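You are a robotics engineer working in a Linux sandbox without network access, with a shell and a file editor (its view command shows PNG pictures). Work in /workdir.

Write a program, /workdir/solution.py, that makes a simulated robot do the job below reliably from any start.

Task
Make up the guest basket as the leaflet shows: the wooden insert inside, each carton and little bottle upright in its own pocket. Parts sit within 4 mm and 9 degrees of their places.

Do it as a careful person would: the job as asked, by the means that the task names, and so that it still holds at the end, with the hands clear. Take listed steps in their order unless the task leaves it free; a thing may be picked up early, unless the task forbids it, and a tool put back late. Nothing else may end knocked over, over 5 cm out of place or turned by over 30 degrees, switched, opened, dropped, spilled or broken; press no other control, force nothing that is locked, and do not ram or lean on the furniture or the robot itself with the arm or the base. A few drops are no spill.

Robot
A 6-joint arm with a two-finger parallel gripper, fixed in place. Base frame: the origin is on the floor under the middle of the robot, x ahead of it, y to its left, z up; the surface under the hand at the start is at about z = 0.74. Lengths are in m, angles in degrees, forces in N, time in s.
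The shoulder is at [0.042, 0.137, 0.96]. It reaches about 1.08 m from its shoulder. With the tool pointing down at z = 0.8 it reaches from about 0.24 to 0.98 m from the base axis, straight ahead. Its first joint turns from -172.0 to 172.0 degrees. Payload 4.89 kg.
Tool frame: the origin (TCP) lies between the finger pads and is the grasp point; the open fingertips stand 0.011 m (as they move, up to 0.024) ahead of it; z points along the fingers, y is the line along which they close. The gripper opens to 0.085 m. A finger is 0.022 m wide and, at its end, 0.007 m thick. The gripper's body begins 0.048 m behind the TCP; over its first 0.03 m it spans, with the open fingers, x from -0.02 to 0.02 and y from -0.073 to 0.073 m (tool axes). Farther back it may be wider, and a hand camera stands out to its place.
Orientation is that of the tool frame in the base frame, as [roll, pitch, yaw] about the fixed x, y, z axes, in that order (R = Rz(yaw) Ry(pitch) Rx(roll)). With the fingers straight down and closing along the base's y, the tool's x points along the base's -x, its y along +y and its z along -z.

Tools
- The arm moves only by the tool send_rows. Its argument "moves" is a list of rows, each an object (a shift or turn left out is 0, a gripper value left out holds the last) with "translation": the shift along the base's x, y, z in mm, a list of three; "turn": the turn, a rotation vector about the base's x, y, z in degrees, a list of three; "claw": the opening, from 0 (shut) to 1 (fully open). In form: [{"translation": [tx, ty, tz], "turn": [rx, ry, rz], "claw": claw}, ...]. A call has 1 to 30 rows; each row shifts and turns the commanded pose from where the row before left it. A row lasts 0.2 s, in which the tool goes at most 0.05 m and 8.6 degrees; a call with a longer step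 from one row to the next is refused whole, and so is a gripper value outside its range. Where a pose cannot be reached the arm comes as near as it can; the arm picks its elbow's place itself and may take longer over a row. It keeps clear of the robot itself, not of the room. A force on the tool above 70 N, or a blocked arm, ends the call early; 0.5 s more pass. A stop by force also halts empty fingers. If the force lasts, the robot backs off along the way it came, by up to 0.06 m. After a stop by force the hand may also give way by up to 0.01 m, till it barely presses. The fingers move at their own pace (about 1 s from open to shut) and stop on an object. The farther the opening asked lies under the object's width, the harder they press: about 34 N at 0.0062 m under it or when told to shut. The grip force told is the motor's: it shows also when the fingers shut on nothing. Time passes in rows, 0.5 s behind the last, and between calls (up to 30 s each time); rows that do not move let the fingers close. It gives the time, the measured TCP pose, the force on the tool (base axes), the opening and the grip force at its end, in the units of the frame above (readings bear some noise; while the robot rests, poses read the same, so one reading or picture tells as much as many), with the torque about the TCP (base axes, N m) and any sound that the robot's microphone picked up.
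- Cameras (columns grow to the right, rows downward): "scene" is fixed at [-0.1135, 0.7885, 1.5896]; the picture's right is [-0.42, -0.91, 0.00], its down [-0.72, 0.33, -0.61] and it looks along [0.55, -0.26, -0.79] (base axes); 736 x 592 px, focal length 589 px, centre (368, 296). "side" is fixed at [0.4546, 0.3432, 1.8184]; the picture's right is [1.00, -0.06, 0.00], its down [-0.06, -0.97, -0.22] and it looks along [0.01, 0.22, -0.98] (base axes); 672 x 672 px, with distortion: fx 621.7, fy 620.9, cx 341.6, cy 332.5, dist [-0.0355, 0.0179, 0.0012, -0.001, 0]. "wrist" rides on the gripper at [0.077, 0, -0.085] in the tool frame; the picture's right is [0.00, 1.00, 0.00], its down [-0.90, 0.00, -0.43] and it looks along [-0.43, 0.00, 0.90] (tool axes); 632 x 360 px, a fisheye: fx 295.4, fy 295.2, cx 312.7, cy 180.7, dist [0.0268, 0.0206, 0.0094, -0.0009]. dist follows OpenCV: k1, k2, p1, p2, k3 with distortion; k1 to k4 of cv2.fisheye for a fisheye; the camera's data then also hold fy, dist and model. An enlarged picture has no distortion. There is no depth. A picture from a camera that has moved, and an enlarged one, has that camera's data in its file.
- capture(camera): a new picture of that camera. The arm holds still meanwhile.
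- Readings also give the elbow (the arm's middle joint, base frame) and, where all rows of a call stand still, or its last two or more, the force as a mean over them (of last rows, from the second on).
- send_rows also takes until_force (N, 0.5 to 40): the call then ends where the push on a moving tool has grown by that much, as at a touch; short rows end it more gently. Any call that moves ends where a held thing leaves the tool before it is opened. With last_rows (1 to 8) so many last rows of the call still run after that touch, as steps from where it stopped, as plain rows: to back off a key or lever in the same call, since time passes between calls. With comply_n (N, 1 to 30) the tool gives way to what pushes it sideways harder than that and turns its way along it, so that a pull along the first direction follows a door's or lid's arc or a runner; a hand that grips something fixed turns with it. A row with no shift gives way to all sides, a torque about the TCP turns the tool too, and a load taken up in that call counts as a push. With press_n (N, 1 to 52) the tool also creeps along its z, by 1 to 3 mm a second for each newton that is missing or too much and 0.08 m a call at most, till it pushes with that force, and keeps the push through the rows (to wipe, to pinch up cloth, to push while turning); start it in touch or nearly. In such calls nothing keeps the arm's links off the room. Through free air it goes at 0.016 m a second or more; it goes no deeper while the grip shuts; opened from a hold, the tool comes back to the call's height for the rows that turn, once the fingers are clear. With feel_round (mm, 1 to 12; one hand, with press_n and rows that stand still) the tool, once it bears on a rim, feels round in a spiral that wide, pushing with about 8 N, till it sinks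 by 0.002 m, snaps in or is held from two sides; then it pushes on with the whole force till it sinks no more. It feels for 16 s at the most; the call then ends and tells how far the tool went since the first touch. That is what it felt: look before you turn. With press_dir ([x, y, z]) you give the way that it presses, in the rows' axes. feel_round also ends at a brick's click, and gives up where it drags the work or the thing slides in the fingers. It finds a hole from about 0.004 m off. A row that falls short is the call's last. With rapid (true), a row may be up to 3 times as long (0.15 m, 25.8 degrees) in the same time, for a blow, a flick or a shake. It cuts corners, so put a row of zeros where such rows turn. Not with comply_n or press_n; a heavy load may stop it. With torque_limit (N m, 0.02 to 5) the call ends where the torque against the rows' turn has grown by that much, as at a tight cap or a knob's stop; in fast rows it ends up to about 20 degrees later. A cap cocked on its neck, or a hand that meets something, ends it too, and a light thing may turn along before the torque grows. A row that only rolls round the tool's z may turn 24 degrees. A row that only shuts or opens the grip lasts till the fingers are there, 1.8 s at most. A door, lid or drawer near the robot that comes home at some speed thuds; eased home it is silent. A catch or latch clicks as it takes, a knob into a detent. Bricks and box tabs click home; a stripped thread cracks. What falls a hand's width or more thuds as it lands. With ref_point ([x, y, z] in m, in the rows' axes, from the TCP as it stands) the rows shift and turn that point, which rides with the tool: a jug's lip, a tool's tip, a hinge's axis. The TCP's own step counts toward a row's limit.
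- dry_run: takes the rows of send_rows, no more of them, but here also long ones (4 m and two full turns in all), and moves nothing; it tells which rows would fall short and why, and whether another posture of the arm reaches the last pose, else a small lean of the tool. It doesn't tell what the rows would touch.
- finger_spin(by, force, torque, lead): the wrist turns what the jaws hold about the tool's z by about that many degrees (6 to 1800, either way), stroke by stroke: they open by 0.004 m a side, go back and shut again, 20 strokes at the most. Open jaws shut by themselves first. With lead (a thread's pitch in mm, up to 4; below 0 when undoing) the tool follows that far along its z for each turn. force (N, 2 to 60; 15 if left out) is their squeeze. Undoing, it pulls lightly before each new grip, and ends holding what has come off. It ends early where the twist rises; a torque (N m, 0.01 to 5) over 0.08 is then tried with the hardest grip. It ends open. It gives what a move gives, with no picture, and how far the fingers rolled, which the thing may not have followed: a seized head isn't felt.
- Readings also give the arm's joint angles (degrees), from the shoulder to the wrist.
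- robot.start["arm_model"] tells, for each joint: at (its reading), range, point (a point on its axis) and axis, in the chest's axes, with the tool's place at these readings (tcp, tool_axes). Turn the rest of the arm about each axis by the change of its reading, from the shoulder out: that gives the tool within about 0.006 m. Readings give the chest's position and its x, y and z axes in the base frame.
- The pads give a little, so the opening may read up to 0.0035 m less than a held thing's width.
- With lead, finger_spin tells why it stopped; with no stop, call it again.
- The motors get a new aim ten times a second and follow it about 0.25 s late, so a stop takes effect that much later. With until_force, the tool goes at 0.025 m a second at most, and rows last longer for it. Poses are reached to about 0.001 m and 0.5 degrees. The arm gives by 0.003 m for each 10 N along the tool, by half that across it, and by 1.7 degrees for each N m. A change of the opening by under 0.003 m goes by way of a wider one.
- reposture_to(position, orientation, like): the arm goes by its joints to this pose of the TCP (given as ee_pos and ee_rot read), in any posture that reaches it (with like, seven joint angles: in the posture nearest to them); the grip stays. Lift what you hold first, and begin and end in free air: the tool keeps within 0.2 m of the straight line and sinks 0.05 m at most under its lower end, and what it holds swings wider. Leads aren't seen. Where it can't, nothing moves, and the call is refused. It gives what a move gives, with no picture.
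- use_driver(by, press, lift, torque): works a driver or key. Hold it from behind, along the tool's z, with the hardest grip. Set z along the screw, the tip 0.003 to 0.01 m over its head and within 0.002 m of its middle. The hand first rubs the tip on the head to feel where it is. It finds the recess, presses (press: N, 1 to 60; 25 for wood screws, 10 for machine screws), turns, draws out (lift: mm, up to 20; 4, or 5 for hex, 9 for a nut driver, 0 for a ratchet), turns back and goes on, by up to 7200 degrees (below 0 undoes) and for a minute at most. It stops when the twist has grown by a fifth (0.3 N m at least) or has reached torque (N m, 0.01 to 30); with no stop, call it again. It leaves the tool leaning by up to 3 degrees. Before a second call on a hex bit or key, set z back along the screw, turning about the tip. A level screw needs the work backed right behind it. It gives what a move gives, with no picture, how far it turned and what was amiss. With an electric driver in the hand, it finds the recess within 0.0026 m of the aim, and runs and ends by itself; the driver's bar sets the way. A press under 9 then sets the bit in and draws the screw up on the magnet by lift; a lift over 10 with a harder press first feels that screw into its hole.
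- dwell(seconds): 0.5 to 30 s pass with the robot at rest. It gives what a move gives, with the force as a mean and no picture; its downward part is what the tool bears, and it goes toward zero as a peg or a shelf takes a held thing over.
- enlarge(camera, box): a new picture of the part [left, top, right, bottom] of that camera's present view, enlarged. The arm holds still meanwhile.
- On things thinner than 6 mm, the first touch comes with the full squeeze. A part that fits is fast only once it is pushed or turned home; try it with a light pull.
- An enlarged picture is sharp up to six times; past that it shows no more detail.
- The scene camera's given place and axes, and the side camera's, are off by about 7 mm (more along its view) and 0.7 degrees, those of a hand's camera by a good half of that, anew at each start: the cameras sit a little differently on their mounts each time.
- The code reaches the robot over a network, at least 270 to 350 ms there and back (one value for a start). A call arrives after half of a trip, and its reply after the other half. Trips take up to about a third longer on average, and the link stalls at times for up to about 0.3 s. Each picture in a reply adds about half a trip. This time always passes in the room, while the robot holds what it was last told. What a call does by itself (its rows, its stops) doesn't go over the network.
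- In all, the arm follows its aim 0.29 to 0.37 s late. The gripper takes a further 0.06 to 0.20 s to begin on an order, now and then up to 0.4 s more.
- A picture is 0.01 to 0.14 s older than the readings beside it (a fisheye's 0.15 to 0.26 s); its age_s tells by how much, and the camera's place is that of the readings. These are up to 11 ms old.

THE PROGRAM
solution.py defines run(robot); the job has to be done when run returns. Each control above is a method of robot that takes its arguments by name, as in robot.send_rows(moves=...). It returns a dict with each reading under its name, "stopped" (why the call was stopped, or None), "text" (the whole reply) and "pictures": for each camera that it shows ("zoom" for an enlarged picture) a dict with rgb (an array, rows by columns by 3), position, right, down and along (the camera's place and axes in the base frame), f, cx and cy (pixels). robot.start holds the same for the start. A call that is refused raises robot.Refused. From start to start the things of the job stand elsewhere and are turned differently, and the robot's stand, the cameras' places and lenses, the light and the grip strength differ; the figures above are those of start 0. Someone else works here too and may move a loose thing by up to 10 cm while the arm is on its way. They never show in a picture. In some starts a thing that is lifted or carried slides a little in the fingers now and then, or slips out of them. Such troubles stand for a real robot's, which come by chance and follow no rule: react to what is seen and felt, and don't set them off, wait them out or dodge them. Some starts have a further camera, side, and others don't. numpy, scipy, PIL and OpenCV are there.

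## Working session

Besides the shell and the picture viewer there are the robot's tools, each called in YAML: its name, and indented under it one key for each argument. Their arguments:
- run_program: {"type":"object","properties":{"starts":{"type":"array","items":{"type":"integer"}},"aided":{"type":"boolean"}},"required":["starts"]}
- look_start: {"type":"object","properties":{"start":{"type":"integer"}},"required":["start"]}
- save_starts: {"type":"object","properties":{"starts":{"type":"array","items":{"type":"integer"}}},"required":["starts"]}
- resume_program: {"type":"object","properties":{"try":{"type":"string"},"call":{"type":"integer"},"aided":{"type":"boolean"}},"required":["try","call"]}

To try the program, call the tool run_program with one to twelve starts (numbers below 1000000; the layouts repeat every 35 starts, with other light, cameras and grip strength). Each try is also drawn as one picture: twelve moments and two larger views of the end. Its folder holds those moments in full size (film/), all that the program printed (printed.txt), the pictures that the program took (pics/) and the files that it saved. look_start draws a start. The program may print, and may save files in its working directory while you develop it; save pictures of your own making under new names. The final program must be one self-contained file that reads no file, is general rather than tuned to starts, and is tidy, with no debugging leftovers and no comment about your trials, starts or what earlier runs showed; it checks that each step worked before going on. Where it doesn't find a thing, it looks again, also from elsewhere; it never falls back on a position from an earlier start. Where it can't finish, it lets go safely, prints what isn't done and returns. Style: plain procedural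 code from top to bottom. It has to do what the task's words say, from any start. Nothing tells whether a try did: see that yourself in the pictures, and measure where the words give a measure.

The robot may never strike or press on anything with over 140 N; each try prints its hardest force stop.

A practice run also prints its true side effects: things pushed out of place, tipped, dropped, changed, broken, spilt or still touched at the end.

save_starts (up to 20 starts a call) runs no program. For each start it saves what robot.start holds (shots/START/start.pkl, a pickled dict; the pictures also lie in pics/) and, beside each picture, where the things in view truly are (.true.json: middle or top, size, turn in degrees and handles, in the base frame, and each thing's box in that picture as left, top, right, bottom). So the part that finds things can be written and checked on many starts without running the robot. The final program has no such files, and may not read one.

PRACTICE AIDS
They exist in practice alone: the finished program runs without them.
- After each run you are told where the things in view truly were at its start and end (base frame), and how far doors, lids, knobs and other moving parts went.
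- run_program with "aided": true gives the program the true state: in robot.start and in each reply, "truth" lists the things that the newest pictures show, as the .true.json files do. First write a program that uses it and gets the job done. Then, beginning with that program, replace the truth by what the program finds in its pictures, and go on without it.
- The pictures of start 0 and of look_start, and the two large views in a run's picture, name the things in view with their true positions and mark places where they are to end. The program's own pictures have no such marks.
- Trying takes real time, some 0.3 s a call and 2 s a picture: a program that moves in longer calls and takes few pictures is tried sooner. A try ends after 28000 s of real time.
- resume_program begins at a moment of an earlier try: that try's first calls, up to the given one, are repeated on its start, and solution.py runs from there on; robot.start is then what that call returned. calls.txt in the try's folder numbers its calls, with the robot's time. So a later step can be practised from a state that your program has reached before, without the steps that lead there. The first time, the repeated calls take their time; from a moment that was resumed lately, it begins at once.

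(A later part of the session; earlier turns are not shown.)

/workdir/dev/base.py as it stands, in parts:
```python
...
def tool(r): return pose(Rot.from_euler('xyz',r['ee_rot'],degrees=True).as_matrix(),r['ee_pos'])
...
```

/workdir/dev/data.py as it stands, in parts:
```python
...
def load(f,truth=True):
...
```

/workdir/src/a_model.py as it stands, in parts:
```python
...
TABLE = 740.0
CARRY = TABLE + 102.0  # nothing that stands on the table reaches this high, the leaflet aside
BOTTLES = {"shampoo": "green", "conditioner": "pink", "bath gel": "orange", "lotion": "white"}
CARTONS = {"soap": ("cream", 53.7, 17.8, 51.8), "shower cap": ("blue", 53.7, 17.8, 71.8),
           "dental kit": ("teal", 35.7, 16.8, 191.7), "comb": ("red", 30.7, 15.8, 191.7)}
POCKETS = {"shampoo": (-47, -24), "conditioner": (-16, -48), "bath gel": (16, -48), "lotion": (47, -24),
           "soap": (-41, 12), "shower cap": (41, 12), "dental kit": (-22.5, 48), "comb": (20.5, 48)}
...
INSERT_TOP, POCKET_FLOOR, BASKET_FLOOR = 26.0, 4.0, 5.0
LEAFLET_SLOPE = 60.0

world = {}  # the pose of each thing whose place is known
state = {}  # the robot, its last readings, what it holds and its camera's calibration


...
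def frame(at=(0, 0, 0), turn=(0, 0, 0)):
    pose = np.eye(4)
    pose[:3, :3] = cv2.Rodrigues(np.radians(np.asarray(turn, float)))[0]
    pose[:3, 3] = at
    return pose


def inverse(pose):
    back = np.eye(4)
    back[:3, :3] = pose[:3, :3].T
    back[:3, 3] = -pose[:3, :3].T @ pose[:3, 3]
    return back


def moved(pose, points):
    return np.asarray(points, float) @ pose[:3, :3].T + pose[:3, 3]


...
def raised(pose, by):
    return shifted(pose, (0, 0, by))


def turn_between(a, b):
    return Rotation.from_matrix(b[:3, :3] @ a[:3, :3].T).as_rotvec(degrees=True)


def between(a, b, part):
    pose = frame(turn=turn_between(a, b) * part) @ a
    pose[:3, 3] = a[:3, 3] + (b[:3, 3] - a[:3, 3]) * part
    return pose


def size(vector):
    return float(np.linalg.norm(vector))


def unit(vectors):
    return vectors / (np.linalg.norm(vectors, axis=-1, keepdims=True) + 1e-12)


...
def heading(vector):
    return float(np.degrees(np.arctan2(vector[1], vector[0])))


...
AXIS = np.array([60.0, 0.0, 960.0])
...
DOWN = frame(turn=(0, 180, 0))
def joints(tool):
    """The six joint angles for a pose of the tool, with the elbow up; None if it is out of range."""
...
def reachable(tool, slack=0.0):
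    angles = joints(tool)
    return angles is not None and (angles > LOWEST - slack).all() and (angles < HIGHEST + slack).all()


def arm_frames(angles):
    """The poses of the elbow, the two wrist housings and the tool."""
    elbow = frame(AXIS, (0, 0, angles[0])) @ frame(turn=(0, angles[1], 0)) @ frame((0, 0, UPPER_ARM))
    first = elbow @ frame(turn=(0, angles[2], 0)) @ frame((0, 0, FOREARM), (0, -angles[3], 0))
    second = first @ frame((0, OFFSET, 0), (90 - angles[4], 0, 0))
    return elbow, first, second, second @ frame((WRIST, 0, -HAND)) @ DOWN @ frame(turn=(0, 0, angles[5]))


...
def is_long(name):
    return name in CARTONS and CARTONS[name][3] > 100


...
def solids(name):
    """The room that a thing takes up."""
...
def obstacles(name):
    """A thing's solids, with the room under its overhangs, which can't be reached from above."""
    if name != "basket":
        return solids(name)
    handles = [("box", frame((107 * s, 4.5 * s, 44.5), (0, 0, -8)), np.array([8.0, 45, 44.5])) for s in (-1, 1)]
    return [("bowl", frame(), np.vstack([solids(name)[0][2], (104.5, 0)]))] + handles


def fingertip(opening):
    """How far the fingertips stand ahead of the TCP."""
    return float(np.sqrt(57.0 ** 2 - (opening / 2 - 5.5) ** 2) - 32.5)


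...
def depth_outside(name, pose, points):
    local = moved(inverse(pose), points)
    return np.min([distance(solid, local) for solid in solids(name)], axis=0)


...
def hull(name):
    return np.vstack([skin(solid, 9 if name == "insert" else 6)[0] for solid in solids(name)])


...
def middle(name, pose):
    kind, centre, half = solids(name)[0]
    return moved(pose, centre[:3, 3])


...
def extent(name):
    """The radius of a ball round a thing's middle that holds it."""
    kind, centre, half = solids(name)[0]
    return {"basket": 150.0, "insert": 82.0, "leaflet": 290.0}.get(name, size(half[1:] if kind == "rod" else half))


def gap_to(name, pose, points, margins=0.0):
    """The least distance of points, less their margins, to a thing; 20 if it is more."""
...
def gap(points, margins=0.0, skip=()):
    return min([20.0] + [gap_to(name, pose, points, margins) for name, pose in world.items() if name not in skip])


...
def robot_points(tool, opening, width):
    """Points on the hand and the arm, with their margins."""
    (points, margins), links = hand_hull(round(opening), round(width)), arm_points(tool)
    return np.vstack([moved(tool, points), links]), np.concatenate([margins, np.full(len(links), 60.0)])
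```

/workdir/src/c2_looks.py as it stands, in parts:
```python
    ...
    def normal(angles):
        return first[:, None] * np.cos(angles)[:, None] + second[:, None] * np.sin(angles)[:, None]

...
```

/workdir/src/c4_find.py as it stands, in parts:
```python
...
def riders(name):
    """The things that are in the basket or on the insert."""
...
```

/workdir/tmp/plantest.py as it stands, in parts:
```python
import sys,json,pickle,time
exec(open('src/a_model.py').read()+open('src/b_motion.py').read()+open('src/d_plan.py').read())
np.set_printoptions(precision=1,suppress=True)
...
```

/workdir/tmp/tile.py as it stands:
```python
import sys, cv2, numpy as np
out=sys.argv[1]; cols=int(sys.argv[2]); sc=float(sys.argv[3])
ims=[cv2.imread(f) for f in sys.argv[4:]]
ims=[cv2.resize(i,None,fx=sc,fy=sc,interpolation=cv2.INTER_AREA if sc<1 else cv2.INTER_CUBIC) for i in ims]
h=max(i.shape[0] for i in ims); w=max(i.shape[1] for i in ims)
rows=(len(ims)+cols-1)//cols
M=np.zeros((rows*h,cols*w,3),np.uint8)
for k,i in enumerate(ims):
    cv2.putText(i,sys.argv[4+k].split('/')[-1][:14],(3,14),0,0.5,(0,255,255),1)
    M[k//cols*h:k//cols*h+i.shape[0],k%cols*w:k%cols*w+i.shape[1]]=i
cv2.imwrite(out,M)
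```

View /workdir/start0/pics/000_scene.png

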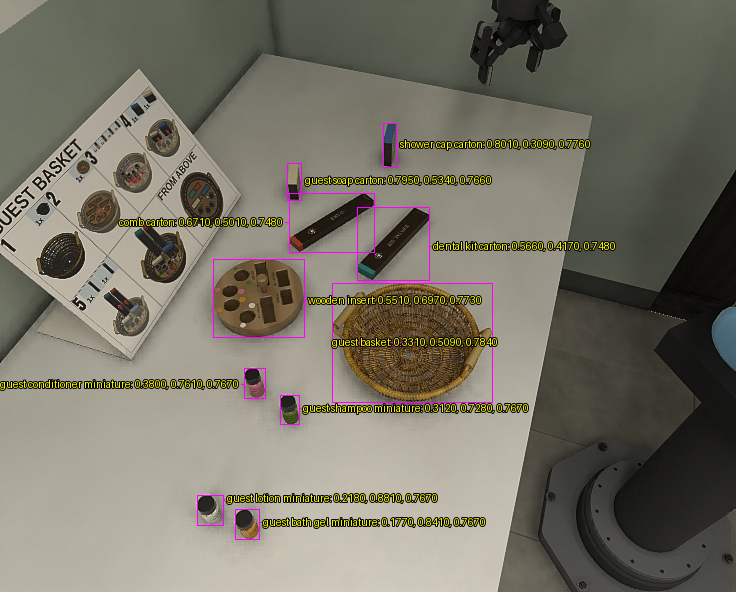

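```bash
cd /workdir && for s in 15 5 17; do echo == $s; cut -c1-170 runs/012_start$s/log.txt; done; cat runs/012_start15/printed.txt | cut -c1-300 | head -30; head -30 runs/012_start15/calls.txt | cut -c1-200
```

```text
== 15
[ 21.7] found 10 False
[ 46.8] plan insert True 2.76 0.0 [-0.  12.  70.4]
[ 85.0] put insert True 0.08 [ 0.9  0.2 -0.1]
[ 90.3] plan shampoo True 0.07 0.0 [-0.  -0.  61.2]
[128.8] put shampoo True -0.1 [ 0.4 -0.8 -0.1]
[134.0] plan conditioner True 0.13 0.0 [-0.   0.  61.2]
[167.3] put conditioner True -0.2 [-0.7 -0.6  1. ]
[172.6] plan bath gel True 0.05 0.0 [ 0.  -0.  61.2]
[204.9] put bath gel True 0.21 [0.1 0.2 0.5]
[210.2] plan lotion True 0.25 0.0 [ 0.   0.  61.2]
[247.8] put lotion True 0.3 [ 0.2 -0.6  0.7]
[252.9] plan soap True 3.5 0.0 [-14.    0.   57.2]
[293.2] put soap True -0.18 [-0.1  0.1 -0.2]
[298.5] plan shower cap True 1.14 0.0 [-0.  0. 88.]
[335.5] put shower cap False -0.4 [-0.2 -0.7  2.2]
[340.8] plan dental kit True 5.72 45.0 [ -0.  -17.6 187.3]
[386.4] put dental kit True -0.24 [-0.8  0.5  0.8]
[395.1] plan comb False 16.11 75.0 [ -0.  -21.4 175.4]
[435.7] put comb True 0.51 [-0.8  0.7  0.3]
[441.1] plan comb True 8.96 45.0 [ -0.  -18.  187.7]
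[486.3] put comb True 0.3 [ 0.2 -0.2  1.7]
[489.9] !! MOVED comb [3. 3. 0.] tilt 0 hand at [-17.7   8.3 133.7]
[494.8]   seen comb moved [ 3.1  4.5 -1.2] tilt 0 yaw -135.0 z [0.749, 0.941]
== 5
[ 21.4] found 10 False
[ 25.2] no view 200
[ 25.2] no view 200
[ 25.2] no view 200
[ 27.9] plan insert True 3.3 30.0 [-7.7 12.  68.3]
[ 60.9] put insert True 0.44 [ 0.1 -0.4  0.3]
[ 66.6] plan shampoo True 0.38 0.0 [ 0.   0.  61.2]
[101.6] put shampoo True -0.0 [0.3 0.  0.6]
[107.1] plan conditioner True 0.21 0.0 [-0.   0.  61.2]
[130.3]   in hand conditioner [ 1.8  6.2 -4.1] tilt 2 vs 0.41 yaw 141.0 vs 136.9 opening 23.3
[143.3] put conditioner True -0.2 [ 0.1 -0.1  1. ]
[148.6] plan bath gel True 0.7 0.0 [-0.   0.  61.2]
[182.5] put bath gel True 0.0 [ 0.3 -0.7  0.9]
[187.5] plan lotion True 0.65 0.0 [ 0.   0.  61.2]
[226.0] put lotion True -0.1 [-0.2  0.3  0.8]
[231.2] plan soap True 3.79 0.0 [-14.    0.   57.2]
[271.9] put soap True 0.02 [0.1 0.5 0.7]
[277.2] plan shower cap True 3.2 15.0 [13.8 -0.  87.1]
[309.8] put shower cap True 0.15 [-0.6  0.5  1.3]
[315.3] plan dental kit True 5.22 45.0 [ -0.  -17.6 187.3]
[360.1] put dental kit True 0.49 [ 0.2 -0.4  0.5]
[368.2] plan comb True 10.01 60.0 [ -0.  -19.2 166.8]
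[399.6] !! SLID comb [ 2.5 -0.5  3.7] tilt 4 vs 3.6 opening 30.8
[399.6]   in hand comb [ 2.2  0.6 -3.6] tilt 4 vs 3.6 yaw -58.0 vs -57.82 opening 30.8
[411.2] put comb True 21.59 [0.9 0.3 0.8]
[418.0] !! SLID comb [ 1.2 -0.3  3. ] tilt 74 vs 77.17 opening 30.8
[423.3]   in hand comb [ 1.8  1.8 -2. ] tilt 4 vs 3.14 yaw -58.0 vs -58.1 opening 30.8
[434.8] put comb True 21.92 [-0.3  0.2  0.8]
[441.6] !! SLID comb [ 3.6 -0.4  1.7] tilt 75 vs 77.52 opening 30.8
[446.9]   in hand comb [-0.5 -0.1 -5. ] tilt 4 vs 3.22 yaw -58.0 vs -58.01 opening 30.8
[457.2] put comb True 21.24 [0.  0.3 1.1]
[476.8] put comb True 21.38 [-0.4  0.  -0.2]
[479.5] !! MOVED shower cap [-3. -2.  1.] tilt 7 hand at [  3.4  15.4 173.3]
[481.6] !! MOVED shower cap [ 4.  2. -1.] tilt 0 hand at [  6.5  17.1 212. ]
[481.6] !! MOVED comb [ -5.  -4. -22.] tilt 105 hand at [ 23.5   1.1 149. ]
[486.2]   seen comb moved [-46.7 -22.6 -50.9] tilt 105 yaw -61.0 z [0.794, 0.86]
[486.2] plan comb False 18.52 90.0 [ -0.  -22.1  95.8]
[512.6]   in hand comb [-0.4  0.3  0.5] tilt 105 vs 89.8 yaw -152.0 vs -152.3 opening 31.2
[523.9] put comb True 6.4 [ 0.5 -0.6 -1.4]
[527.7] !! SLID comb [-1.3 -2.1 94.7] tilt 90 vs 89.9 opening 0.1
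[527.7] TEXT ]
opening: 0.0001
grasp_force: 17.5
joint angles: [18.0, 46.4, 0.0, 65.9, 113.0, 90.0, 80.3]
elbow: [0.3509, 0.1031, 1.2521]
joints allow a turn about the tool's z of: [90.0, -250.0]
chest position: [0.0002, -0.0001, 0.9601]
chest axes: [[1.0, 0.0, 0.0], [0.0, 1.0, 0.0], [0.0, 0.0, 1.0]]
heard: thud
[527.7] search comb
[528.7] STOP stopped in row 1: the held thing left the tool; the commanded pose is now the measured one [ 0.  -0.5 -0.1]
[528.7] no survey view -30
[548.0] found 11 True
[548.0] plan comb True 8.17 45.0 [ -0.  -18.  187.7]
[582.4]   in hand comb [2.8 1.1 0. ] tilt 176 vs 3.32 yaw -58.0 vs -58.37 opening 30.6
[593.7] put comb True 21.89 [0.  0.2 0.8]
[605.2]   in hand comb [ 0.1  0.5 -0.4] tilt 176 vs 3.36 yaw -58.0 vs -57.98 opening 30.6
[616.4] put comb True 21.91 [ 0.2 -0.3  0.7]
[627.9] !! SLID comb [-1.2  0.5  3.6] tilt 175 vs 3.58 opening 30.6
[627.9]   in hand comb [ 2.4  2.4 -2.5] tilt 175 vs 3.58 yaw -58.0 vs -57.98 opening 30.6
[639.2] put comb True 21.5 [ 0.1 -0.5  1. ]
[650.7]   in hand comb [-0.4 -0.3 -0.2] tilt 175 vs 3.14 yaw -58.0 vs -57.5 opening 30.6
[662.1] put comb True 21.71 [ 0.   0.1 -0.2]
[667.0] !! MOVED comb [-46.  -9. -40.] tilt 83 hand at [ -7.1 -15.2 146.4]
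[671.2]   seen comb moved [-56.3 -13.  -52.3] tilt 83 yaw -69.0 z [0.798, 0.852]
[671.2] plan comb False 19.0 135.0 [ -0.  -18.   77.9]
[693.7] plan comb False 19.0 135.0 [ -0.  -18.   77.9]
[715.3] plan comb False 19.0 135.0 [ -0.  -18.   77.9]
[736.4] plan comb False 19.0 135.0 [ -0.  -18.   77.9]
== 17
[ 21.7] found 10 False
[ 46.4] plan insert True 0.66 0.0 [-0.  12.  70.4]
[ 80.0] put insert False -0.05 [ 0.3 -0.1  0.9]
[ 85.0] plan shampoo True 0.67 0.0 [ 0.  -0.  61.2]
[122.4] put shampoo True -0.1 [ 0.8 -0.9 -0.4]
[128.1] plan conditioner True 0.38 0.0 [-0.  -0.  61.2]
[161.1] put conditioner True -0.2 [ 0.9  0.1 -0.1]
[166.2] plan bath gel True 0.67 0.0 [-0.   0.  61.2]
[197.9] put bath gel True -0.2 [ 0.6 -0.3 -0.2]
[203.0] plan lotion True 0.49 0.0 [-0.   0.  61.2]
[238.2] put lotion True -0.3 [-0.3  0.2 -0.4]
[243.5] plan soap True 3.74 0.0 [14.  -0.  57.2]
[283.6] put soap False 0.27 [-0.1 -0.8  2.9]
[289.2] plan shower cap True 2.53 15.0 [-6.8  0.  87.1]
[314.4] put shower cap True 0.0 [ 0.9 -0.6  0.4]
[319.5] plan dental kit True 5.48 45.0 [ -0.  -17.6 187.3]
[363.1] put dental kit False 0.22 [-0.5 -0.3  4. ]
[370.7] plan comb False 15.86 90.0 [ -0.  -17.6 169.7]
[406.1] put comb True -0.2 [-0.8  0.6  0.6]
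[411.7] plan comb True 8.54 45.0 [ -0.  -18.  187.7]
[437.9] !! SLID comb [-1.7  0.   3.6] tilt 4 vs 3.38 opening 30.9
[437.9]   in hand comb [ 2.6  2.8 -0.6] tilt 4 vs 3.38 yaw -45.0 vs -45.17 opening 30.9
[449.2] put comb True 21.79 [0.9 0.2 0.8]
[462.4] !! SLID comb [-4.1  0.1  3.6] tilt 7 vs 3.5 opening 30.9
[462.4]   in hand comb [4.3 4.1 0. ] tilt 7 vs 3.5 yaw -45.0 vs -45.12 opening 30.9
[469.9] put comb True 21.56 [-0.2 -0.7  1.2]
[477.1] !! SLID comb [-1.9 -0.5  4.6] tilt 56 vs 63.8 opening 30.9
[483.2]   in hand comb [ 3.5  3.4 -2.2] tilt 9 vs 3.59 yaw -45.0 vs -45.06 opening 30.9
[494.6] put comb True 21.13 [-0.3  0.3  1.7]
[504.9] !! SLID comb [4.5 0.4 2.9] tilt 8 vs 3.31 opening 30.9
[504.9]   in hand comb [-2.2 -0.7 -4.7] tilt 8 vs 3.31 yaw -45.0 vs -44.84 opening 30.9
[516.0] put comb True 21.69 [ 0.1 -0.1  1.4]
[521.4] !! MOVED comb [-46. -27. -41.] tilt 102 hand at [-14.6 -24.3 149.1]
[526.1]   seen comb moved [-48.1 -28.  -50.6] tilt 102 yaw -51.0 z [0.795, 0.859]
[526.1] plan comb False 17.54 75.0 [ -0.  -24.6 176.3]
[540.2] !! MOVED comb [-4.  2. -2.] tilt 102 hand at [62.5 50.2 24.9]
[547.0] !! MOVED shower cap [ 1. -5.  4.] tilt 8 hand at [28.2 57.5 66.5]
[547.0] !! MOVED comb [ 2. -3.  6.] tilt 95 hand at [66.2 48.5 26.5]
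[548.5] !! MOVED comb [ 1.  0. -6.] tilt 93 hand at [64.2 51.5 20.5]
[550.2] plan comb False 17.54 75.0 [ -0.  -24.6 176.3]
[553.2]   seen shower cap moved [ 2. -6.  1.] tilt 8 yaw -45.0 z [0.75, 0.829]
[563.6] !! MOVED comb [2. 3. 5.] tilt 77 hand at [76.5 22.6 24.7]
[570.6] !! MOVED comb [-5. -1. -6.] tilt 100 hand at [74.2 18.7 19.2]
[572.5] !! MOVED shower cap [-1.  2. -3.] tilt 0 hand at [41.2 31.7 61.1]
[572.5] !! MOVED comb [-5.  7.  1.] tilt 96 hand at [79.2 19.7 25.1]
[574.2] !! MOVED comb [ 4. -6. -1.] tilt 99 hand at [83.7 13.3 84.9]
[574.2] plan comb False 15.38 75.0 [ -0.  -21.4 175.4]
[576.9]   seen shower cap moved [-1.  3. -1.] tilt 0 yaw -47.0 z [0.749, 0.821]
[576.9]   seen comb moved [-3.  3. -1.] tilt 99 yaw -68.0 z [0.792, 0.857]
[583.2] !! MOVED comb [7. 6. 8.] tilt 69 hand at [73.3 30.  20.6]
[590.2] !! MOVED comb [-1.  5.  0.] tilt 67 hand at [65.1 23.2 13.7]
[592.3] !! MOVED comb [ 4. -3. -1.] tilt 70 hand at [66.1 18.2 13.8]
[594.0] !! MOVED comb [-5. -4. -5.] tilt 95 hand at [61.9 20.2 75. ]
[594.0] plan comb False 15.33 75.0 [ -0.  -21.4 175.4]
[596.7]   seen comb moved [6. 5. 2.] tilt 95 yaw -68.0 z [0.801, 0.85]
[596.7] plan comb False 14.7 75.0 [ -0.  -21.4 175.4]
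[609.8] !! MOVED comb [4. 3. 3.] tilt 75 hand at [73.6 28.9 21.1]
[616.6] !! MOVED comb [-6. -2. -3.] tilt 96 hand at [70.2 26.8 19. ]
[618.2] !! MOVED dental kit [-4.  4.  1.] tilt 5 hand at [ 62.2 -26.2   3. ]
[619.9] !! MOVED dental kit [ 6. -5. -1.] tilt 0 hand at [ 65.9 -30.4  61.2]
[619.9] !! MOVED comb [ 2. -2.  0.] tilt 95 hand at [75.9 27.6 81.2]
1 3.2 s send_rows
2 3.5 s enlarge
3 6.4 s send_rows
4 6.7 s enlarge
5 9.8 s send_rows
6 10.1 s enlarge
7 13.9 s send_rows
8 14.2 s enlarge
9 18.1 s send_rows
10 18.4 s enlarge
11 21.7 s send_rows
12 22.0 s enlarge
13 25.1 s send_rows
14 25.4 s enlarge
15 25.9 s enlarge
16 30.0 s send_rows
17 30.3 s enlarge
18 33.7 s send_rows
19 34.0 s enlarge
20 41.2 s send_rows
21 43.1 s send_rows
22 43.4 s enlarge
23 46.8 s send_rows
24 47.0 s enlarge
25 53.2 s send_rows
26 53.5 s enlarge
27 55.5 s send_rows
28 56.8 s send_rows
29 59.3 s send_rows
30 60.6 s send_rows
```

```bash
cd /workdir && python3 - <<'E'
import pickle,glob
for i in range(35):
    d=pickle.load(open(f'shots/{i}/start.pkl','rb'))
    p=d['pictures']
    print(i,{k:(v['rgb'].shape[:2],round(v['f']),v.get('model'),[round(x,3) for x in v.get('dist',[])][:2]) for k,v in p.items() if k!='side'},d['ee_pos'])
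print(d.keys())
import cv2
for f in ['runs/012_start5/s006','runs/012_start5/s009','runs/012_start5/v006']:
    m=pickle.load(open(f+'.pkl','rb')); print(cv2.imread(f+'.png').shape,{k:m[k] for k in m if k not in('truth','world','tool','grip')})
E
cat dev/t1.py | head -50; ls runs/002_start1 runs/004_start0; cat runs/002_start1/printed.txt | head -60 | cut -c1-250
```

```text
0 {'scene': ((592, 736), 589, None, []), 'wrist': ((360, 632), 295, 'fisheye', [np.float64(0.027), np.float64(0.021)])} [0.5865, 0.2034, 1.0417]
1 {'scene': ((592, 736), 585, None, []), 'wrist': ((360, 632), 295, 'fisheye', [np.float64(0.027), np.float64(0.021)])} [0.2323, 0.3934, 1.0891]
2 {'scene': ((592, 736), 706, None, []), 'wrist': ((360, 632), 295, 'fisheye', [np.float64(0.027), np.float64(0.021)])} [0.4671, 0.3477, 1.0783]
3 {'scene': ((592, 736), 597, None, []), 'wrist': ((360, 632), 295, 'fisheye', [np.float64(0.027), np.float64(0.021)])} [0.3488, 0.4006, 1.1084]
4 {'scene': ((592, 736), 630, None, []), 'wrist': ((360, 632), 295, 'fisheye', [np.float64(0.027), np.float64(0.021)])} [-0.0235, 0.5203, 1.088]
5 {'scene': ((592, 736), 686, None, []), 'wrist': ((360, 632), 295, 'fisheye', [np.float64(0.027), np.float64(0.021)])} [0.5601, 0.0198, 1.0764]
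6 {'scene': ((592, 736), 813, None, []), 'wrist': ((360, 632), 295, 'fisheye', [np.float64(0.027), np.float64(0.021)])} [0.4552, 0.1988, 1.0929]
7 {'scene': ((592, 736), 654, None, []), 'wrist': ((360, 632), 295, 'fisheye', [np.float64(0.027), np.float64(0.021)])} [0.0633, 0.5761, 1.0627]
8 {'scene': ((592, 736), 668, None, []), 'wrist': ((360, 632), 295, 'fisheye', [np.float64(0.027), np.float64(0.021)])} [0.4976, 0.1061, 1.0777]
9 {'scene': ((592, 736), 549, None, []), 'wrist': ((360, 632), 295, 'fisheye', [np.float64(0.027), np.float64(0.021)])} [0.21, 0.4796, 1.1028]
10 {'scene': ((592, 736), 813, None, []), 'wrist': ((360, 632), 295, 'fisheye', [np.float64(0.027), np.float64(0.021)])} [0.3709, 0.2852, 1.0148]
11 {'scene': ((592, 736), 649, None, []), 'wrist': ((360, 632), 295, 'fisheye', [np.float64(0.027), np.float64(0.021)])} [0.0021, 0.5864, 1.0897]
12 {'scene': ((592, 736), 813, None, []), 'wrist': ((360, 632), 295, 'fisheye', [np.float64(0.027), np.float64(0.021)])} [0.5095, 0.3733, 1.0468]
13 {'scene': ((592, 736), 813, None, []), 'wrist': ((360, 632), 295, 'fisheye', [np.float64(0.027), np.float64(0.021)])} [0.2025, 0.5247, 1.0842]
14 {'scene': ((592, 736), 620, None, []), 'wrist': ((360, 632), 295, 'fisheye', [np.float64(0.027), np.float64(0.021)])} [0.5557, 0.0702, 1.0556]
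15 {'scene': ((592, 736), 646, None, []), 'wrist': ((360, 632), 295, 'fisheye', [np.float64(0.027), np.float64(0.021)])} [0.4482, 0.3868, 1.0867]
16 {'scene': ((592, 736), 620, None, []), 'wrist': ((360, 632), 295, 'fisheye', [np.float64(0.027), np.float64(0.021)])} [0.4785, 0.2334, 1.0784]
17 {'scene': ((592, 736), 548, None, []), 'wrist': ((360, 632), 295, 'fisheye', [np.float64(0.027), np.float64(0.021)])} [0.5542, 0.0827, 1.0376]
18 {'scene': ((592, 736), 813, None, []), 'wrist': ((360, 632), 295, 'fisheye', [np.float64(0.027), np.float64(0.021)])} [0.5761, 0.0844, 1.0306]
19 {'scene': ((592, 736), 813, None, []), 'wrist': ((360, 632), 295, 'fisheye', [np.float64(0.027), np.float64(0.021)])} [0.5994, 0.0909, 1.0712]
20 {'scene': ((592, 736), 654, None, []), 'wrist': ((360, 632), 295, 'fisheye', [np.float64(0.027), np.float64(0.021)])} [0.2513, 0.4703, 1.0473]
21 {'scene': ((592, 736), 724, None, []), 'wrist': ((360, 632), 295, 'fisheye', [np.float64(0.027), np.float64(0.021)])} [-0.0486, 0.6079, 1.0679]
22 {'scene': ((592, 736), 642, None, []), 'wrist': ((360, 632), 295, 'fisheye', [np.float64(0.027), np.float64(0.021)])} [0.5376, -0.2643, 1.0207]
23 {'scene': ((592, 736), 641, None, []), 'wrist': ((360, 632), 295, 'fisheye', [np.float64(0.027), np.float64(0.021)])} [0.3294, 0.3077, 1.0355]
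24 {'scene': ((592, 736), 661, None, []), 'wrist': ((360, 632), 295, 'fisheye', [np.float64(0.027), np.float64(0.021)])} [0.5864, 0.16, 1.0568]
25 {'scene': ((592, 736), 680, None, []), 'wrist': ((360, 632), 295, 'fisheye', [np.float64(0.027), np.float64(0.021)])} [0.0807, 0.5821, 1.0501]
26 {'scene': ((592, 736), 813, None, []), 'wrist': ((360, 632), 295, 'fisheye', [np.float64(0.027), np.float64(0.021)])} [0.5282, 0.311, 1.0113]
27 {'scene': ((592, 736), 660, None, []), 'wrist': ((360, 632), 295, 'fisheye', [np.float64(0.027), np.float64(0.021)])} [0.3302, 0.4508, 1.0484]
28 {'scene': ((592, 736), 663, None, []), 'wrist': ((360, 632), 295, 'fisheye', [np.float64(0.027), np.float64(0.021)])} [0.6287, 0.0283, 1.085]
29 {'scene': ((592, 736), 661, None, []), 'wrist': ((360, 632), 295, 'fisheye', [np.float64(0.027), np.float64(0.021)])} [0.6076, 0.0738, 1.0499]
30 {'scene': ((592, 736), 650, None, []), 'wrist': ((360, 632), 295, 'fisheye', [np.float64(0.027), np.float64(0.021)])} [0.0429, 0.529, 1.0707]
31 {'scene': ((592, 736), 621, None, []), 'wrist': ((360, 632), 295, 'fisheye', [np.float64(0.027), np.float64(0.021)])} [0.4034, 0.3196, 1.0762]
32 {'scene': ((592, 736), 603, None, []), 'wrist': ((360, 632), 295, 'fisheye', [np.float64(0.027), np.float64(0.021)])} [0.4171, 0.2537, 1.0817]
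33 {'scene': ((592, 736), 718, None, []), 'wrist': ((360, 632), 295, 'fisheye', [np.float64(0.027), np.float64(0.021)])} [0.3278, 0.2986, 1.0937]
34 {'scene': ((592, 736), 717, None, []), 'wrist': ((360, 632), 295, 'fisheye', [np.float64(0.027), np.float64(0.021)])} [0.4863, 0.0994, 1.0905]
dict_keys(['stopped', 'text', 'clock', 'ee_pos', 'ee_rot', 'force', 'ft_torque', 'opening', 'grasp_force', 'joint angles', 'elbow', 'chest position', 'chest axes', 'pictures', 'arm_model'])
(592, 736, 3) {'position': array([-0.157 ,  0.6415,  1.6777]), 'right': array([-0.2409, -0.9705,  0.    ]), 'down': array([-0.7543,  0.1873, -0.6292]), 'along': array([ 0.6107, -0.1516, -0.7772]), 'f': 1040.9, 'cx': 522.8, 'cy': 244.4, 'age_s': 0.069, 'opening': 85.3, 'held': None, 'tag': 'all', 'clock': 25.2, 'half': 195}
(592, 736, 3) {'position': array([-0.157 ,  0.6415,  1.6777]), 'right': array([-0.2409, -0.9705,  0.    ]), 'down': array([-0.7543,  0.1873, -0.6292]), 'along': array([ 0.6107, -0.1516, -0.7772]), 'f': 2858.9, 'cx': 793.2, 'cy': 379.4, 'age_s': 0.084, 'opening': 18.700000000000003, 'held': 'insert', 'tag': 'held', 'clock': 50.3, 'half': 71}
(632, 632, 3) {'position': array([0.3656, 0.7169, 1.0888]), 'right': array([-0.9195,  0.393 ,  0.0014]), 'down': array([0.3166, 0.7389, 0.5947]), 'along': array([ 0.2327,  0.5473, -0.8039]), 'f': 402.1, 'cx': 308.5, 'cy': 317.5, 'age_s': 0.211, 'opening': 85.3, 'held': None, 'tag': 'snap', 'clock': 25.2}
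def run(robot):
    begin(robot)
    sc=robot.start['pictures']['scene']; sd=robot.start['pictures']['side']
    C=S['T'].copy()
    def go(T):
        nonlocal C
        if ik(T) is None: print('unreachable'); return False
        U=C.copy(); U[2,3]=max(U[2,3],.97); V=T.copy(); V[2,3]=max(V[2,3],.97)
        if ik(U) is None: U=C
        if ik(V) is None: V=T
        send(line(C,U)[:-1]+arc(U,V)+line(V,T)[1:]+[T]); C=T; return True
    P=np.array([.30,.55,1.08]); v=P-sc['position']; v/=np.linalg.norm(v); z=np.array([0,0,-1.])+v[2]*v; z/=np.linalg.norm(z)
    k=0
    for x,ws in []:
        go(pose(np.c_[x,np.cross(z,x),z],P))
        for w in ws:
            grip(w); zoomsq(f'g{k}','scene',sc,P-.06*z,.12); zoomsq(f'h{k}','scene',sc,P-.01*z,.06); k+=1
    grip(.085)
    k=0
    def views(name,X,L):
        for j,(az,el,d,rad) in enumerate(L):
            if go(look_pose(X,d,az,el)):
                zoomsq(f'{name}{j}','wrist',robot.start['pictures']['wrist']|{'position':np.zeros(3),'right':np.eye(3)[0],'down':np.eye(3)[1],'along':np.eye(3)[2]},[0,0,d],rad)
    ins=np.array(thing('insert')['centre']); ins[2]=0.765
    views('i',ins,[(50,65,.19,.085),(50,60,.45,.095),(140,65,.19,.085),(140,70,.35,.095),(-40,65,.19,.085),(-40,55,.35,.095),(50,35,.25,.085),(-100,70,.2,.085)])
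    b=np.array(thing('basket')['centre']); b[2]=.77
    views('k',b,[(42,88,.3,.125),(132,88,.3,.125),(132,30,.35,.135),(-48,40,.3,.135),(42,60,.3,.135)])
    b=np.array(thing('shampoo')['centre'])
    views('b',b,[(130,25,.3,.04),(70,65,.18,.04),(-20,45,.2,.04)])
    b=np.array(thing('shower')['centre'])
    views('s',b,[(54,35,.25,.06),(-80,50,.22,.06)])
    b=np.array(thing('dental')['centre'])
    views('d',b,[(28,65,.25,.11),(118,50,.25,.11)])
    views('l',[.743,.855,.873],[(46,45,.5,.27),(76,35,.5,.27)])
    print(robot.capture(camera='wrist')['truth'][-1])
runs/002_start1:
pics

runs/004_start0:
calls.txt
film
film.png
pics
printed.txt
solution.pycat: runs/002_start1/printed.txt: No such file or directory
```

```bash
cd /workdir && mkdir -p old/src_v2 && cp src/*.py old/src_v2/ && python3 - <<'E'
import re
p='src/a_model.py'; s=open(p).read()
s=s.replace('''    """A thing's solids, with the room under its overhangs, which can't be reached from above."""
    if name != "basket":
        return solids(name)
    handles = [("box", frame((107 * s, 4.5 * s, 44.5), (0, 0, -8)), np.array([8.0, 45, 44.5])) for s in (-1, 1)]
    return [("bowl", frame(), np.vstack([solids(name)[0][2], (104.5, 0)]))] + handles
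''','''    """A thing's solids; the basket's handles count with their posts and the room between those."""
    if name != "basket":
        return solids(name)
    handles = [("box", frame((107 * s, 4.5 * s, 71), (0, 0, -8)), np.array([8.0, 45, 18])) for s in (-1, 1)]
    return solids(name)[:1] + handles
''')
s=s.replace('''world = {}  # the pose of each thing whose place is known
state = {}  # the robot, its last readings, what it holds and its camera's calibration
''','''UP = np.array([0, 0, 1.0])

world = {}  # the pose of each thing whose place is known
lost = {}  # where each missing thing was last
state = {}  # the robot, its last readings, what it holds and its cameras' calibration
''').replace('LEAFLET_SLOPE = 60.0\n\nUP','LEAFLET_SLOPE = 60.0\nUP')
open(p,'w').write(s)
E
cat > src/b_motion.py <<'E'


# ---------------------------------------------------------------- moving

def read(reply):
    """Take in the readings, and notice if the held thing is gone. Gives the reason if the arm was stopped."""
    state["tool"] = frame(np.array(reply["ee_pos"]) * 1000,
                          Rotation.from_euler("xyz", reply["ee_rot"], degrees=True).as_rotvec(degrees=True))
    state["opening"] = reply["opening"] * 1000
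    if state["held"] and (state["opening"] < 8 or "left the tool" in (reply["stopped"] or "")):
        lost[state["held"]] = middle(state["held"], state["tool"] @ state["grip"])
        state["held"] = None
    return reply["stopped"]


def send(rows, **options):
    try:
        return read(state["robot"].send_rows(moves=rows, **options))
    except state["robot"].Refused as refusal:
        return str(refusal) or "refused"


def paced(leg, step):
    """Poses along a leg, one for each row, easing in and out."""
    efforts = [max(size(b[:3, 3] - a[:3, 3]) / step, size(turn_between(a, b)) / min(7.5, step / 2))
               for a, b in zip(leg, leg[1:])]
    marks = np.concatenate([[0], np.cumsum(efforts)]) + np.arange(len(leg)) * 1e-9
    count = 1
    while True:
        speeds = np.minimum(1, 0.4 * np.minimum(np.arange(count) + 1, count - np.arange(count)))
        if speeds.sum() >= marks[-1]:
            break
        count += 1
    spots = np.interp(np.cumsum(speeds) / speeds.sum() * marks[-1], marks, np.arange(len(leg)))
    return [between(leg[min(int(s), len(leg) - 2)], leg[min(int(s), len(leg) - 2) + 1],
                    s - min(int(s), len(leg) - 2)) for s in spots]


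def follow(legs, step=44.0, opening=None, **options):
    """Go along the legs, each a list of poses. True if the arm was not stopped."""
    poses = [state["tool"]]
    for leg in legs:
        poses += paced([poses[-1]] + list(leg), step)
    rows = [{"translation": (b[:3, 3] - a[:3, 3]).tolist(), "turn": turn_between(a, b).tolist()}
            for a, b in zip(poses, poses[1:])]
    if opening is not None:
        rows[0]["claw"] = min(1.0, opening / 85)
    if not options:
        rows.append({"translation": [0, 0, 0]})
    return not any(send(rows[first:first + 30], **options) for first in range(0, len(rows), 30))


def settle(target, point=(0, 0, 0)):
    """Bring the tool to a nearby pose, till a point that rides with it is closely in place."""
    for _ in range(4):
        off = size(moved(state["tool"], point) - moved(target, point))
        if off < 0.45 and size(turn_between(state["tool"], target)) < 0.4 or not follow([[target]], step=20):
            break


def feel(target, force, step=5.0):
    """Go straight to a pose, stopping at a touch. True if nothing was touched."""
    return follow([[target]], step=step, until_force=force)


def set_fingers(opening):
    send([{"claw": min(1.0, opening / 85)}])


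def moving_points(tool):
    """Points on the robot and on what it holds."""
    points, margins = robot_points(tool, state["opening"], state["opening"])
    if not state["held"]:
        return points, margins
    load = moved(tool @ state["grip"], hull(state["held"]))
    return np.vstack([points, load]), np.concatenate([margins, np.zeros(len(load))])


def underside(tool):
    points, margins = moving_points(tool)
    return float((points[:, 2] - margins).min())


def crossing(corners, ends):
    """The poses from corner to corner, each a set of joint angles, at carrying height; None if they aren't clear.

    The ends come with the room that there is at each, since the way can't be much roomier next to them.
    """
    steps = np.vstack([corners[0]] + [np.linspace(a, b, int(np.abs((b - a) / (1.6, 2, 2, 4, 4, 5)).max()) + 2)[1:]
                                      for a, b in zip(corners, corners[1:])])
    way = [arm_frames(angles)[3] for angles in steps]
    for index in sorted(range(len(way)), key=lambda index: index % 5):
        if not reachable(way[index], slack=4):
            return None
        pose = way[index] = raised(way[index], max(0, CARRY - underside(way[index])))
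        needed = min([10] + [room - 0.5 + size((pose - end)[:2, 3]) / 6 + size(turn_between(pose, end)) / 4
                             for end, room in ends])
        if not reachable(pose, slack=4) or gap(*moving_points(pose)) < needed:
            return None
    return way


def route(target):
    """Up, across and down to a pose, as directly as is clear; None if no such way is found."""
    ends, lifts = [], []
    for end in (state["tool"], target):
        if joints(end) is None:
            return None
        rises = {max(0, CARRY + lift - underside(end)) for lift in (0, 30, 65, 115, 170, 230, 300)}
        lifts.append([joints(raised(end, rise)) for rise in rises if reachable(raised(end, rise), slack=4)])
        ends.append((end, gap(*moving_points(end))))
    direct, random = list(product(*lifts)), np.random.default_rng(0)
    bent = [(a, (a + b) / 2 + random.normal(size=6) * (15, 15, 15, 20, 20, 40), b) for a, b in (direct * 200)[:200]]
    first, last = joints(state["tool"]), joints(target)
    for ways in (direct, bent):
        for corners in sorted(ways, key=lambda way: np.linalg.norm(np.diff([first, *way, last], axis=0), axis=1).sum()):
            way = crossing(corners, ends)
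            if way:
                return [way[:1], way[1:], [target]]
    return None


def travel(target, opening=None):
    """Go to a pose over everything on the table. True if the tool got there."""
    legs = route(target)
    if legs is None:
        return False
    ends = [state["tool"]] + [leg[-1] for leg in legs]
    legs = [leg for leg, a, b in zip(legs, ends, ends[1:]) if len(leg) > 1 or size(b[:3, 3] - a[:3, 3]) > 0.5]
    return follow(legs, 36 if state["held"] else 44, opening) and size((state["tool"] - target)[:3, 3]) < 10
E
cat > src/d_plan.py <<'E'


# ---------------------------------------------------------------- choosing a grasp

PICK_PLAYS, PLACE_PLAYS = (13, 7, 4.5), (8, 3.5)  # how much wider than a thing the fingers may stand
STAND_OFF = 30.0  # the length of the last, slow stretch to a grasp
DEAD_END = 25.0  # the cost of a stop on the table from which a thing can't go straight home
weighed = {}  # how the hand fits at the poses tried since the things were last seen


@lru_cache(None)
def grasps(name):
    """Ways to hold a thing: (cost, width, the tool's pose in the thing's frame), cheapest first."""
    if name == "insert":
        sides = [(0, 19.0, frame((0, 12, 0), (0, 0, spin))) for spin in range(0, 360, 15)]
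        levels, reaches = [(0, 55)], [(0, 9), (0.5, 6)]
    elif name in BOTTLES:
        sides = [(0, 23.6, frame())]
        levels, reaches = [(0, 46), (1, 36), (2, 26)], [(0, 9), (0.3, 5), (1, 1)]
    else:
        _, width, depth, height = CARTONS[name]
        offsets = (0,) if is_long(name) else (0, -7, 7, -14, 14)
        sides = [(abs(x) / 20, depth, frame((x, 0, 0))) for x in offsets] + [(1, width, frame(turn=(0, 0, 90)))]
        levels = [(0, height - 10), (0.5, height - 22), (2, height / 2)]
        if is_long(name):
            levels = [(0, height - 22), (0.3, height - 36), (0.6, height - 50), (1, height - 10), (2, height / 2)]
        reaches = [(0, 9), (0.3, 6), (0.6, 1.5), (0.8, -1.8)]
    found = []
    for side_cost, width, side in sides:
        for tilt in (0, 15, 30, 45, 60, 75, 90, 135, -15, -30, -45, -90):
            for level_cost, level in levels:
                for reach_cost, reach in reaches:
                    grasp = side @ frame((0, 0, level), (0, -tilt, 0)) @ DOWN @ frame((0, 0, reach - fingertip(width)))
                    found.append((side_cost + level_cost + reach_cost + abs(tilt) / 20 + (tilt < 0), width, grasp))
    return sorted(found, key=lambda way: way[0])


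@lru_cache(None)
def pinches(name):
    """Ways to hold a thing by any two opposite sides and from any direction, for when it lies awkwardly."""
    kind, centre, half = solids(name)[0]
    random, found = np.random.default_rng(0), []
    for axis, turn in ((1, (0, 0, 0)), (0, (0, 0, 90)), (2, (90, 0, 0))):
        face = (half - 4) * (1 - np.eye(3)[axis]) * ((0.7, 0.7, 0) if kind == "rod" and axis == 2 else
                                                    (0, 0, 1) if kind == "rod" else 1)
        for _ in range(2400 // len(symmetries(name)) if half[axis] < 38 else 0):
            contact, aside, reach = random.uniform(-face, face), random.uniform(-6, 6), random.uniform(3, 12)
            grasp = centre @ frame(contact, turn) @ frame(turn=(0, random.uniform(0, 360), 0))
            found.append((size(contact) / 20 + abs(aside) / 6 + 6 / reach, 2 * half[axis],
                          grasp @ frame((aside, 0, reach - fingertip(2 * half[axis])))))
    return sorted(found, key=lambda way: way[0])


@lru_cache(None)
def symmetries(name):
    period = 360 if name in ("insert", "leaflet") else 15 if name in BOTTLES else 180
    return [frame(turn=(0, 0, spin)) for spin in range(0, 360, period)]


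def hand_fit(name, pose, tool, width, plays):
    """How well the hand gets to a thing at this pose, with what opening and which way back; None if it can't."""
    if tool[2, 2] > -0.45 or not reachable(tool) or not reachable(raised(tool, 110)):
        return None
    angles = joints(tool)
    strain = abs(angles[5]) / 150 + max(0, 35 - angles[2]) / 20 + max(0, abs(angles[4] - 90) - 45) / 15
    for rank, play in enumerate(plays):
        points, margins = robot_points(tool, width + play, width)
        if (points[:, 2] - margins).min() < TABLE + 1.2 or gap_to(name, pose, points, margins) < 0.7:
            return None
        room = gap(points, margins, skip=(name,))
        for slanted, back in enumerate((UP, -tool[:3, 2]) if room > 1 else ()):
            shifts = np.vstack([np.outer((0.25, 0.55, 1), back * STAND_OFF), back * STAND_OFF + np.outer((22, 50), UP)])
            swept = (points[::2] + shifts[:, None]).reshape(-1, 3), np.tile(margins[::2], len(shifts))
            if min(gap_to(name, pose, *swept), gap(*swept, skip=(name,))) > 0.7:
                return {"cost": strain + rank ** 2 + max(0, 9 - room) / 3 + 2 * slanted, "tool": tool, "pose": pose,
                        "opening": width + play, "back": back * STAND_OFF, "roll": angles[5]}
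    return None


def hand_fits(name, pose, way, plays):
    """The fits of one way of holding a thing at this pose, over the thing's symmetries."""
    _, width, grasp = way
    key = (pose.tobytes(), grasp.tobytes(), plays)
    if key not in weighed:
        fits = [hand_fit(name, pose @ spin, pose @ spin @ grasp, width, plays) for spin in symmetries(name)]
        weighed[key] = [fit for fit in fits if fit]
    return weighed[key]


def plan_move(name, start, goals, ways, limit=np.inf):
    """The best of the ways to take a thing from its start to one of the goals, given as (cost, pose)."""
    best = None
    for way, (goal_cost, goal) in product(ways, goals):
        if way[0] + goal_cost >= limit:
            continue
        places = hand_fits(name, goal, way, PLACE_PLAYS)
        for pick, place in product(places and hand_fits(name, start, way, PICK_PLAYS), places):
            cost = way[0] + goal_cost + pick["cost"] + place["cost"] + abs(pick["roll"] - place["roll"]) / 300
            if cost < limit:
                limit = cost
                best = dict(pick, name=name, width=way[1], grasp=inverse(start) @ pick["tool"], goal=goal, cost=cost)
    return best


def plan_place(goals):
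    """How best to set the held thing down at one of the goals, as it sits in the fingers now."""
    weighed.clear()
    way = (0, state["width"], inverse(state["grip"]))
    fits = [dict(fit, goal=goal, cost=fit["cost"] + cost + size(turn_between(state["tool"], fit["tool"])) / 60)
            for cost, goal in goals for fit in hand_fits(state["held"], goal, way, PLACE_PLAYS)]
    return min(fits, key=lambda fit: fit["cost"], default=None)


def home(name):
    if name == "insert":
        return raised(world["basket"], BASKET_FLOOR)
    return world["insert"] @ frame((*POCKETS[name], POCKET_FLOOR))


def home_goals(name):
    """The poses in which a thing may be set down in its place, as far as nothing is in their way."""
    pose = home(name)
    goals = [(0, pose)]
    if name == "insert":
        away = unit(pose[:3, 3] * (1, 1, 0))
        goals = [(2 * (1 - goal[:3, 1] @ away), goal) for goal in (pose, pose @ frame(turn=(0, 0, 180)))]
    if is_long(name):
        # Leant outward within its pocket's play, a long carton leaves room for a finger beside its neighbour.
        outward = np.sign(POCKETS[name][0])
        goals.append((1.5, pose @ frame((0, 0, 11), (0, 3.5 * outward, 0)) @ frame((0, 0, -10))))
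    skip = [name, "insert", "basket"] + (riders(name) if name == "insert" else [])
    return [(cost, goal) for cost, goal in goals
            if all(gap(moved(raised(goal, height), hull(name)), skip=skip) > 1 for height in (0, 40, 80))]


def resting(name):
    """The ways in which a thing can rest on a level surface, with its middle over the origin."""
    if name not in POCKETS:
        return [frame()]
    half = solids(name)[0][2]
    poses = [frame(), frame((0, half[2], half[1]), (90, 0, 0))]
    if name in CARTONS:
        poses.append(frame((-half[2], 0, half[0]), (0, 90, 0)))
    return poses + [frame((0, 0, 2 * half[2]), (180, 0, 0))]


def free_spots(name, here):
    """Places on the table, among those where things stood, that are roomy and in easy reach."""
    outline = cv2.convexHull(np.array(state["ground"], np.float32))
    low, high = outline.min(axis=(0, 1)), outline.max(axis=(0, 1))
    spots = np.array([(x, y, TABLE + 30) for x, y in product(np.arange(low[0], high[0], 30), np.arange(low[1], high[1], 30))
                      if cv2.pointPolygonTest(outline, (float(x), float(y)), False) >= 0
                      and 420 < np.hypot(x - AXIS[0], y) < 830]).reshape(-1, 3)
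    rooms = np.min([depth_outside(other, pose, spots) for other, pose in world.items() if other != name], axis=0)
    rooms -= min(extent(name), 80)
    chosen = []
    for index in np.argsort(np.linalg.norm(spots - here, axis=1) / 4 - np.minimum(rooms, 100)):
        if rooms[index] > 15 and all(size(spots[index] - other) > 80 for other in chosen):
            chosen.append(spots[index])
    return [spot - 30 * UP for spot in chosen[:5]]


def stops(name, spot):
    """The poses in which a thing can rest at a spot, each with the cost of taking it home from there."""
    goals, homes = [], home_goals(name) if {"basket", "insert"} <= {*world, name} else []
    for rest in resting(name)[1:3] if is_long(name) else resting(name):
        for spin in range(0, 1 if name in BOTTLES and rest[2, 2] ** 2 > 0.5 else 360, 30):
            goal = frame(spot, (0, 0, heading(spot - AXIS) + spin)) @ rest
            if gap(moved(goal, hull(name)), skip=(name,)) > 15:
                cheapest = min([cost + 2 for cost, _ in goals] + [13])
                onward = plan_move(name, goal, homes, grasps(name), cheapest)
                goals.append((onward["cost"] if onward else DEAD_END, goal))
    return goals


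def plan_detour(name, needed):
    """A move to a free spot: one from which the thing can go home or, if it is needed anyway, any."""
    start = world[name]
    for kind in (grasps, pinches):
        ways = [way for way in kind(name) if hand_fits(name, start, way, PICK_PLAYS)]
        for spot in free_spots(name, middle(name, start)) if ways else []:
            goals = stops(name, spot)
            plan = (needed or any(cost < DEAD_END for cost, _ in goals)) and plan_move(name, start, goals, ways)
            if plan:
                return dict(plan, homeward=False)
    return None


def plan_next(name, due):
    """The next move for a thing: home if that is due and can be done, else to a better place on the table."""
    weighed.clear()
    plan = due and plan_move(name, world[name], home_goals(name), grasps(name))
    return dict(plan, homeward=True) if plan else plan_detour(name, not due or name in riders("basket"))


def plan_clearing(name, due):
    """A move that takes another thing out of this one's way."""
    places = np.array([middle(name, world[name]), middle(name, home(name))])
    near = sorted((depth_outside(other, world[other], places).min(), other) for other in set(POCKETS) & set(world) - {name})
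    for _, other in near[:4]:
        pose = world.pop(other)
        helps = plan_next(name, due)
        world[other] = pose
        weighed.clear()
        plan = helps and plan_detour(other, True)
        if plan:
            return plan
    return None
E
```

```text
(no output)
```

```bash
cd /workdir && python3 - <<'E'
p='src/d_plan.py'; s=open(p).read()
s=s.replace('''                cheapest = min([cost + 2 for cost, _ in goals] + [13])
                onward = plan_move(name, goal, homes, grasps(name), cheapest)
''','''                onward = plan_move(name, goal, homes, grasps(name), 13)
''')
s=s.replace('''    fits = [dict(fit, goal=goal, cost=fit["cost"] + cost + size(turn_between(state["tool"], fit["tool"])) / 60)
''','''    fits = [dict(fit, goal=goal, cost=fit["cost"] + cost + (size(turn_between(state["tool"], fit["tool"])) > 8))
''')
open(p,'w').write(s)
E
cat > tmp/wb2.py <<'E'
exec(open('dev/data.py').read())
for r in (5,11,15,17):
    out=[]
    for f in sorted(glob.glob(f'runs/012_start{r}/s*.png'))[:22:2]:
        rgb=cv2.imread(f)[:,:,::-1]
        logs = np.log(cv2.GaussianBlur(rgb.astype(np.float32), (0, 0), 0.8) + 6)
        found = np.dstack([logs.mean(axis=2), logs[..., 0] - logs[..., 1], logs[..., 1] - logs[..., 2]])
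        dimmest = logs.min(axis=2); low, high = np.percentile(dimmest, (88, 97))
        out.append(np.median(found[(dimmest >= low) & (dimmest <= high)], axis=0))
    print(r); print(np.array(out).T.round(3))
E
export OMP_NUM_THREADS=1 OPENBLAS_NUM_THREADS=1; python3 tmp/wb2.py; python3 tmp/tile.py tmp/a.jpg 4 0.55 runs/012_start17/s0{06,13,14,34,38,39,48,49}.png 2>&1 | tail -1; ls runs/012_start17/s*.png | tr '\n' ' '
```

```text
5
[[5.18 4.94 5.01 5.01 5.01 5.01 5.   5.01 5.06 5.03 5.05]
 [0.06 0.07 0.07 0.07 0.07 0.07 0.07 0.07 0.07 0.07 0.07]
 [0.12 0.16 0.15 0.15 0.15 0.15 0.15 0.15 0.14 0.14 0.14]]
11
[[5.32 5.26 5.18 5.09 5.17 5.18 5.19 5.19 5.19 5.19 5.26]
 [0.05 0.05 0.05 0.06 0.06 0.06 0.06 0.06 0.06 0.05 0.05]
 [0.08 0.08 0.09 0.09 0.09 0.09 0.09 0.09 0.09 0.09 0.08]]
15
[[5.11 4.89 4.91 4.91 4.91 4.91 4.88 4.9  4.98 4.84 4.92]
 [0.05 0.07 0.07 0.07 0.07 0.07 0.07 0.07 0.06 0.05 0.06]
 [0.1  0.13 0.13 0.13 0.13 0.13 0.13 0.13 0.13 0.13 0.13]]
17
[[ 5.23  5.05  5.11  5.1   5.11  5.09  5.1   5.07  5.07  5.02  5.07]
 [-0.01 -0.   -0.01 -0.01 -0.01 -0.01 -0.01 -0.01 -0.   -0.01 -0.01]
 [ 0.03  0.05  0.04  0.04  0.04  0.05  0.04  0.05  0.05  0.05  0.05]]

runs/012_start17/s006.png runs/012_start17/s012.png runs/012_start17/s013.png runs/012_start17/s016.png runs/012_start17/s017.png runs/012_start17/s020.png runs/012_start17/s021.png runs/012_start17/s024.png runs/012_start17/s025.png runs/012_start17/s028.png runs/012_start17/s029.png runs/012_start17/s032.png runs/012_start17/s033.png runs/012_start17/s036.png runs/012_start17/s037.png runs/012_start17/s040.png runs/012_start17/s041.png runs/012_start17/s042.png runs/012_start17/s045.png runs/012_start17/s046.png runs/012_start17/s049.png runs/012_start17/s050.png runs/012_start17/s051.png runs/012_start17/s052.png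 runs/012_start17/s053.png runs/012_start17/s054.png runs/012_start17/s055.png runs/012_start17/s056.png runs/012_start17/s057.png runs/012_start17/s058.png runs/012_start17/s059.png runs/012_start17/s060.png 
```

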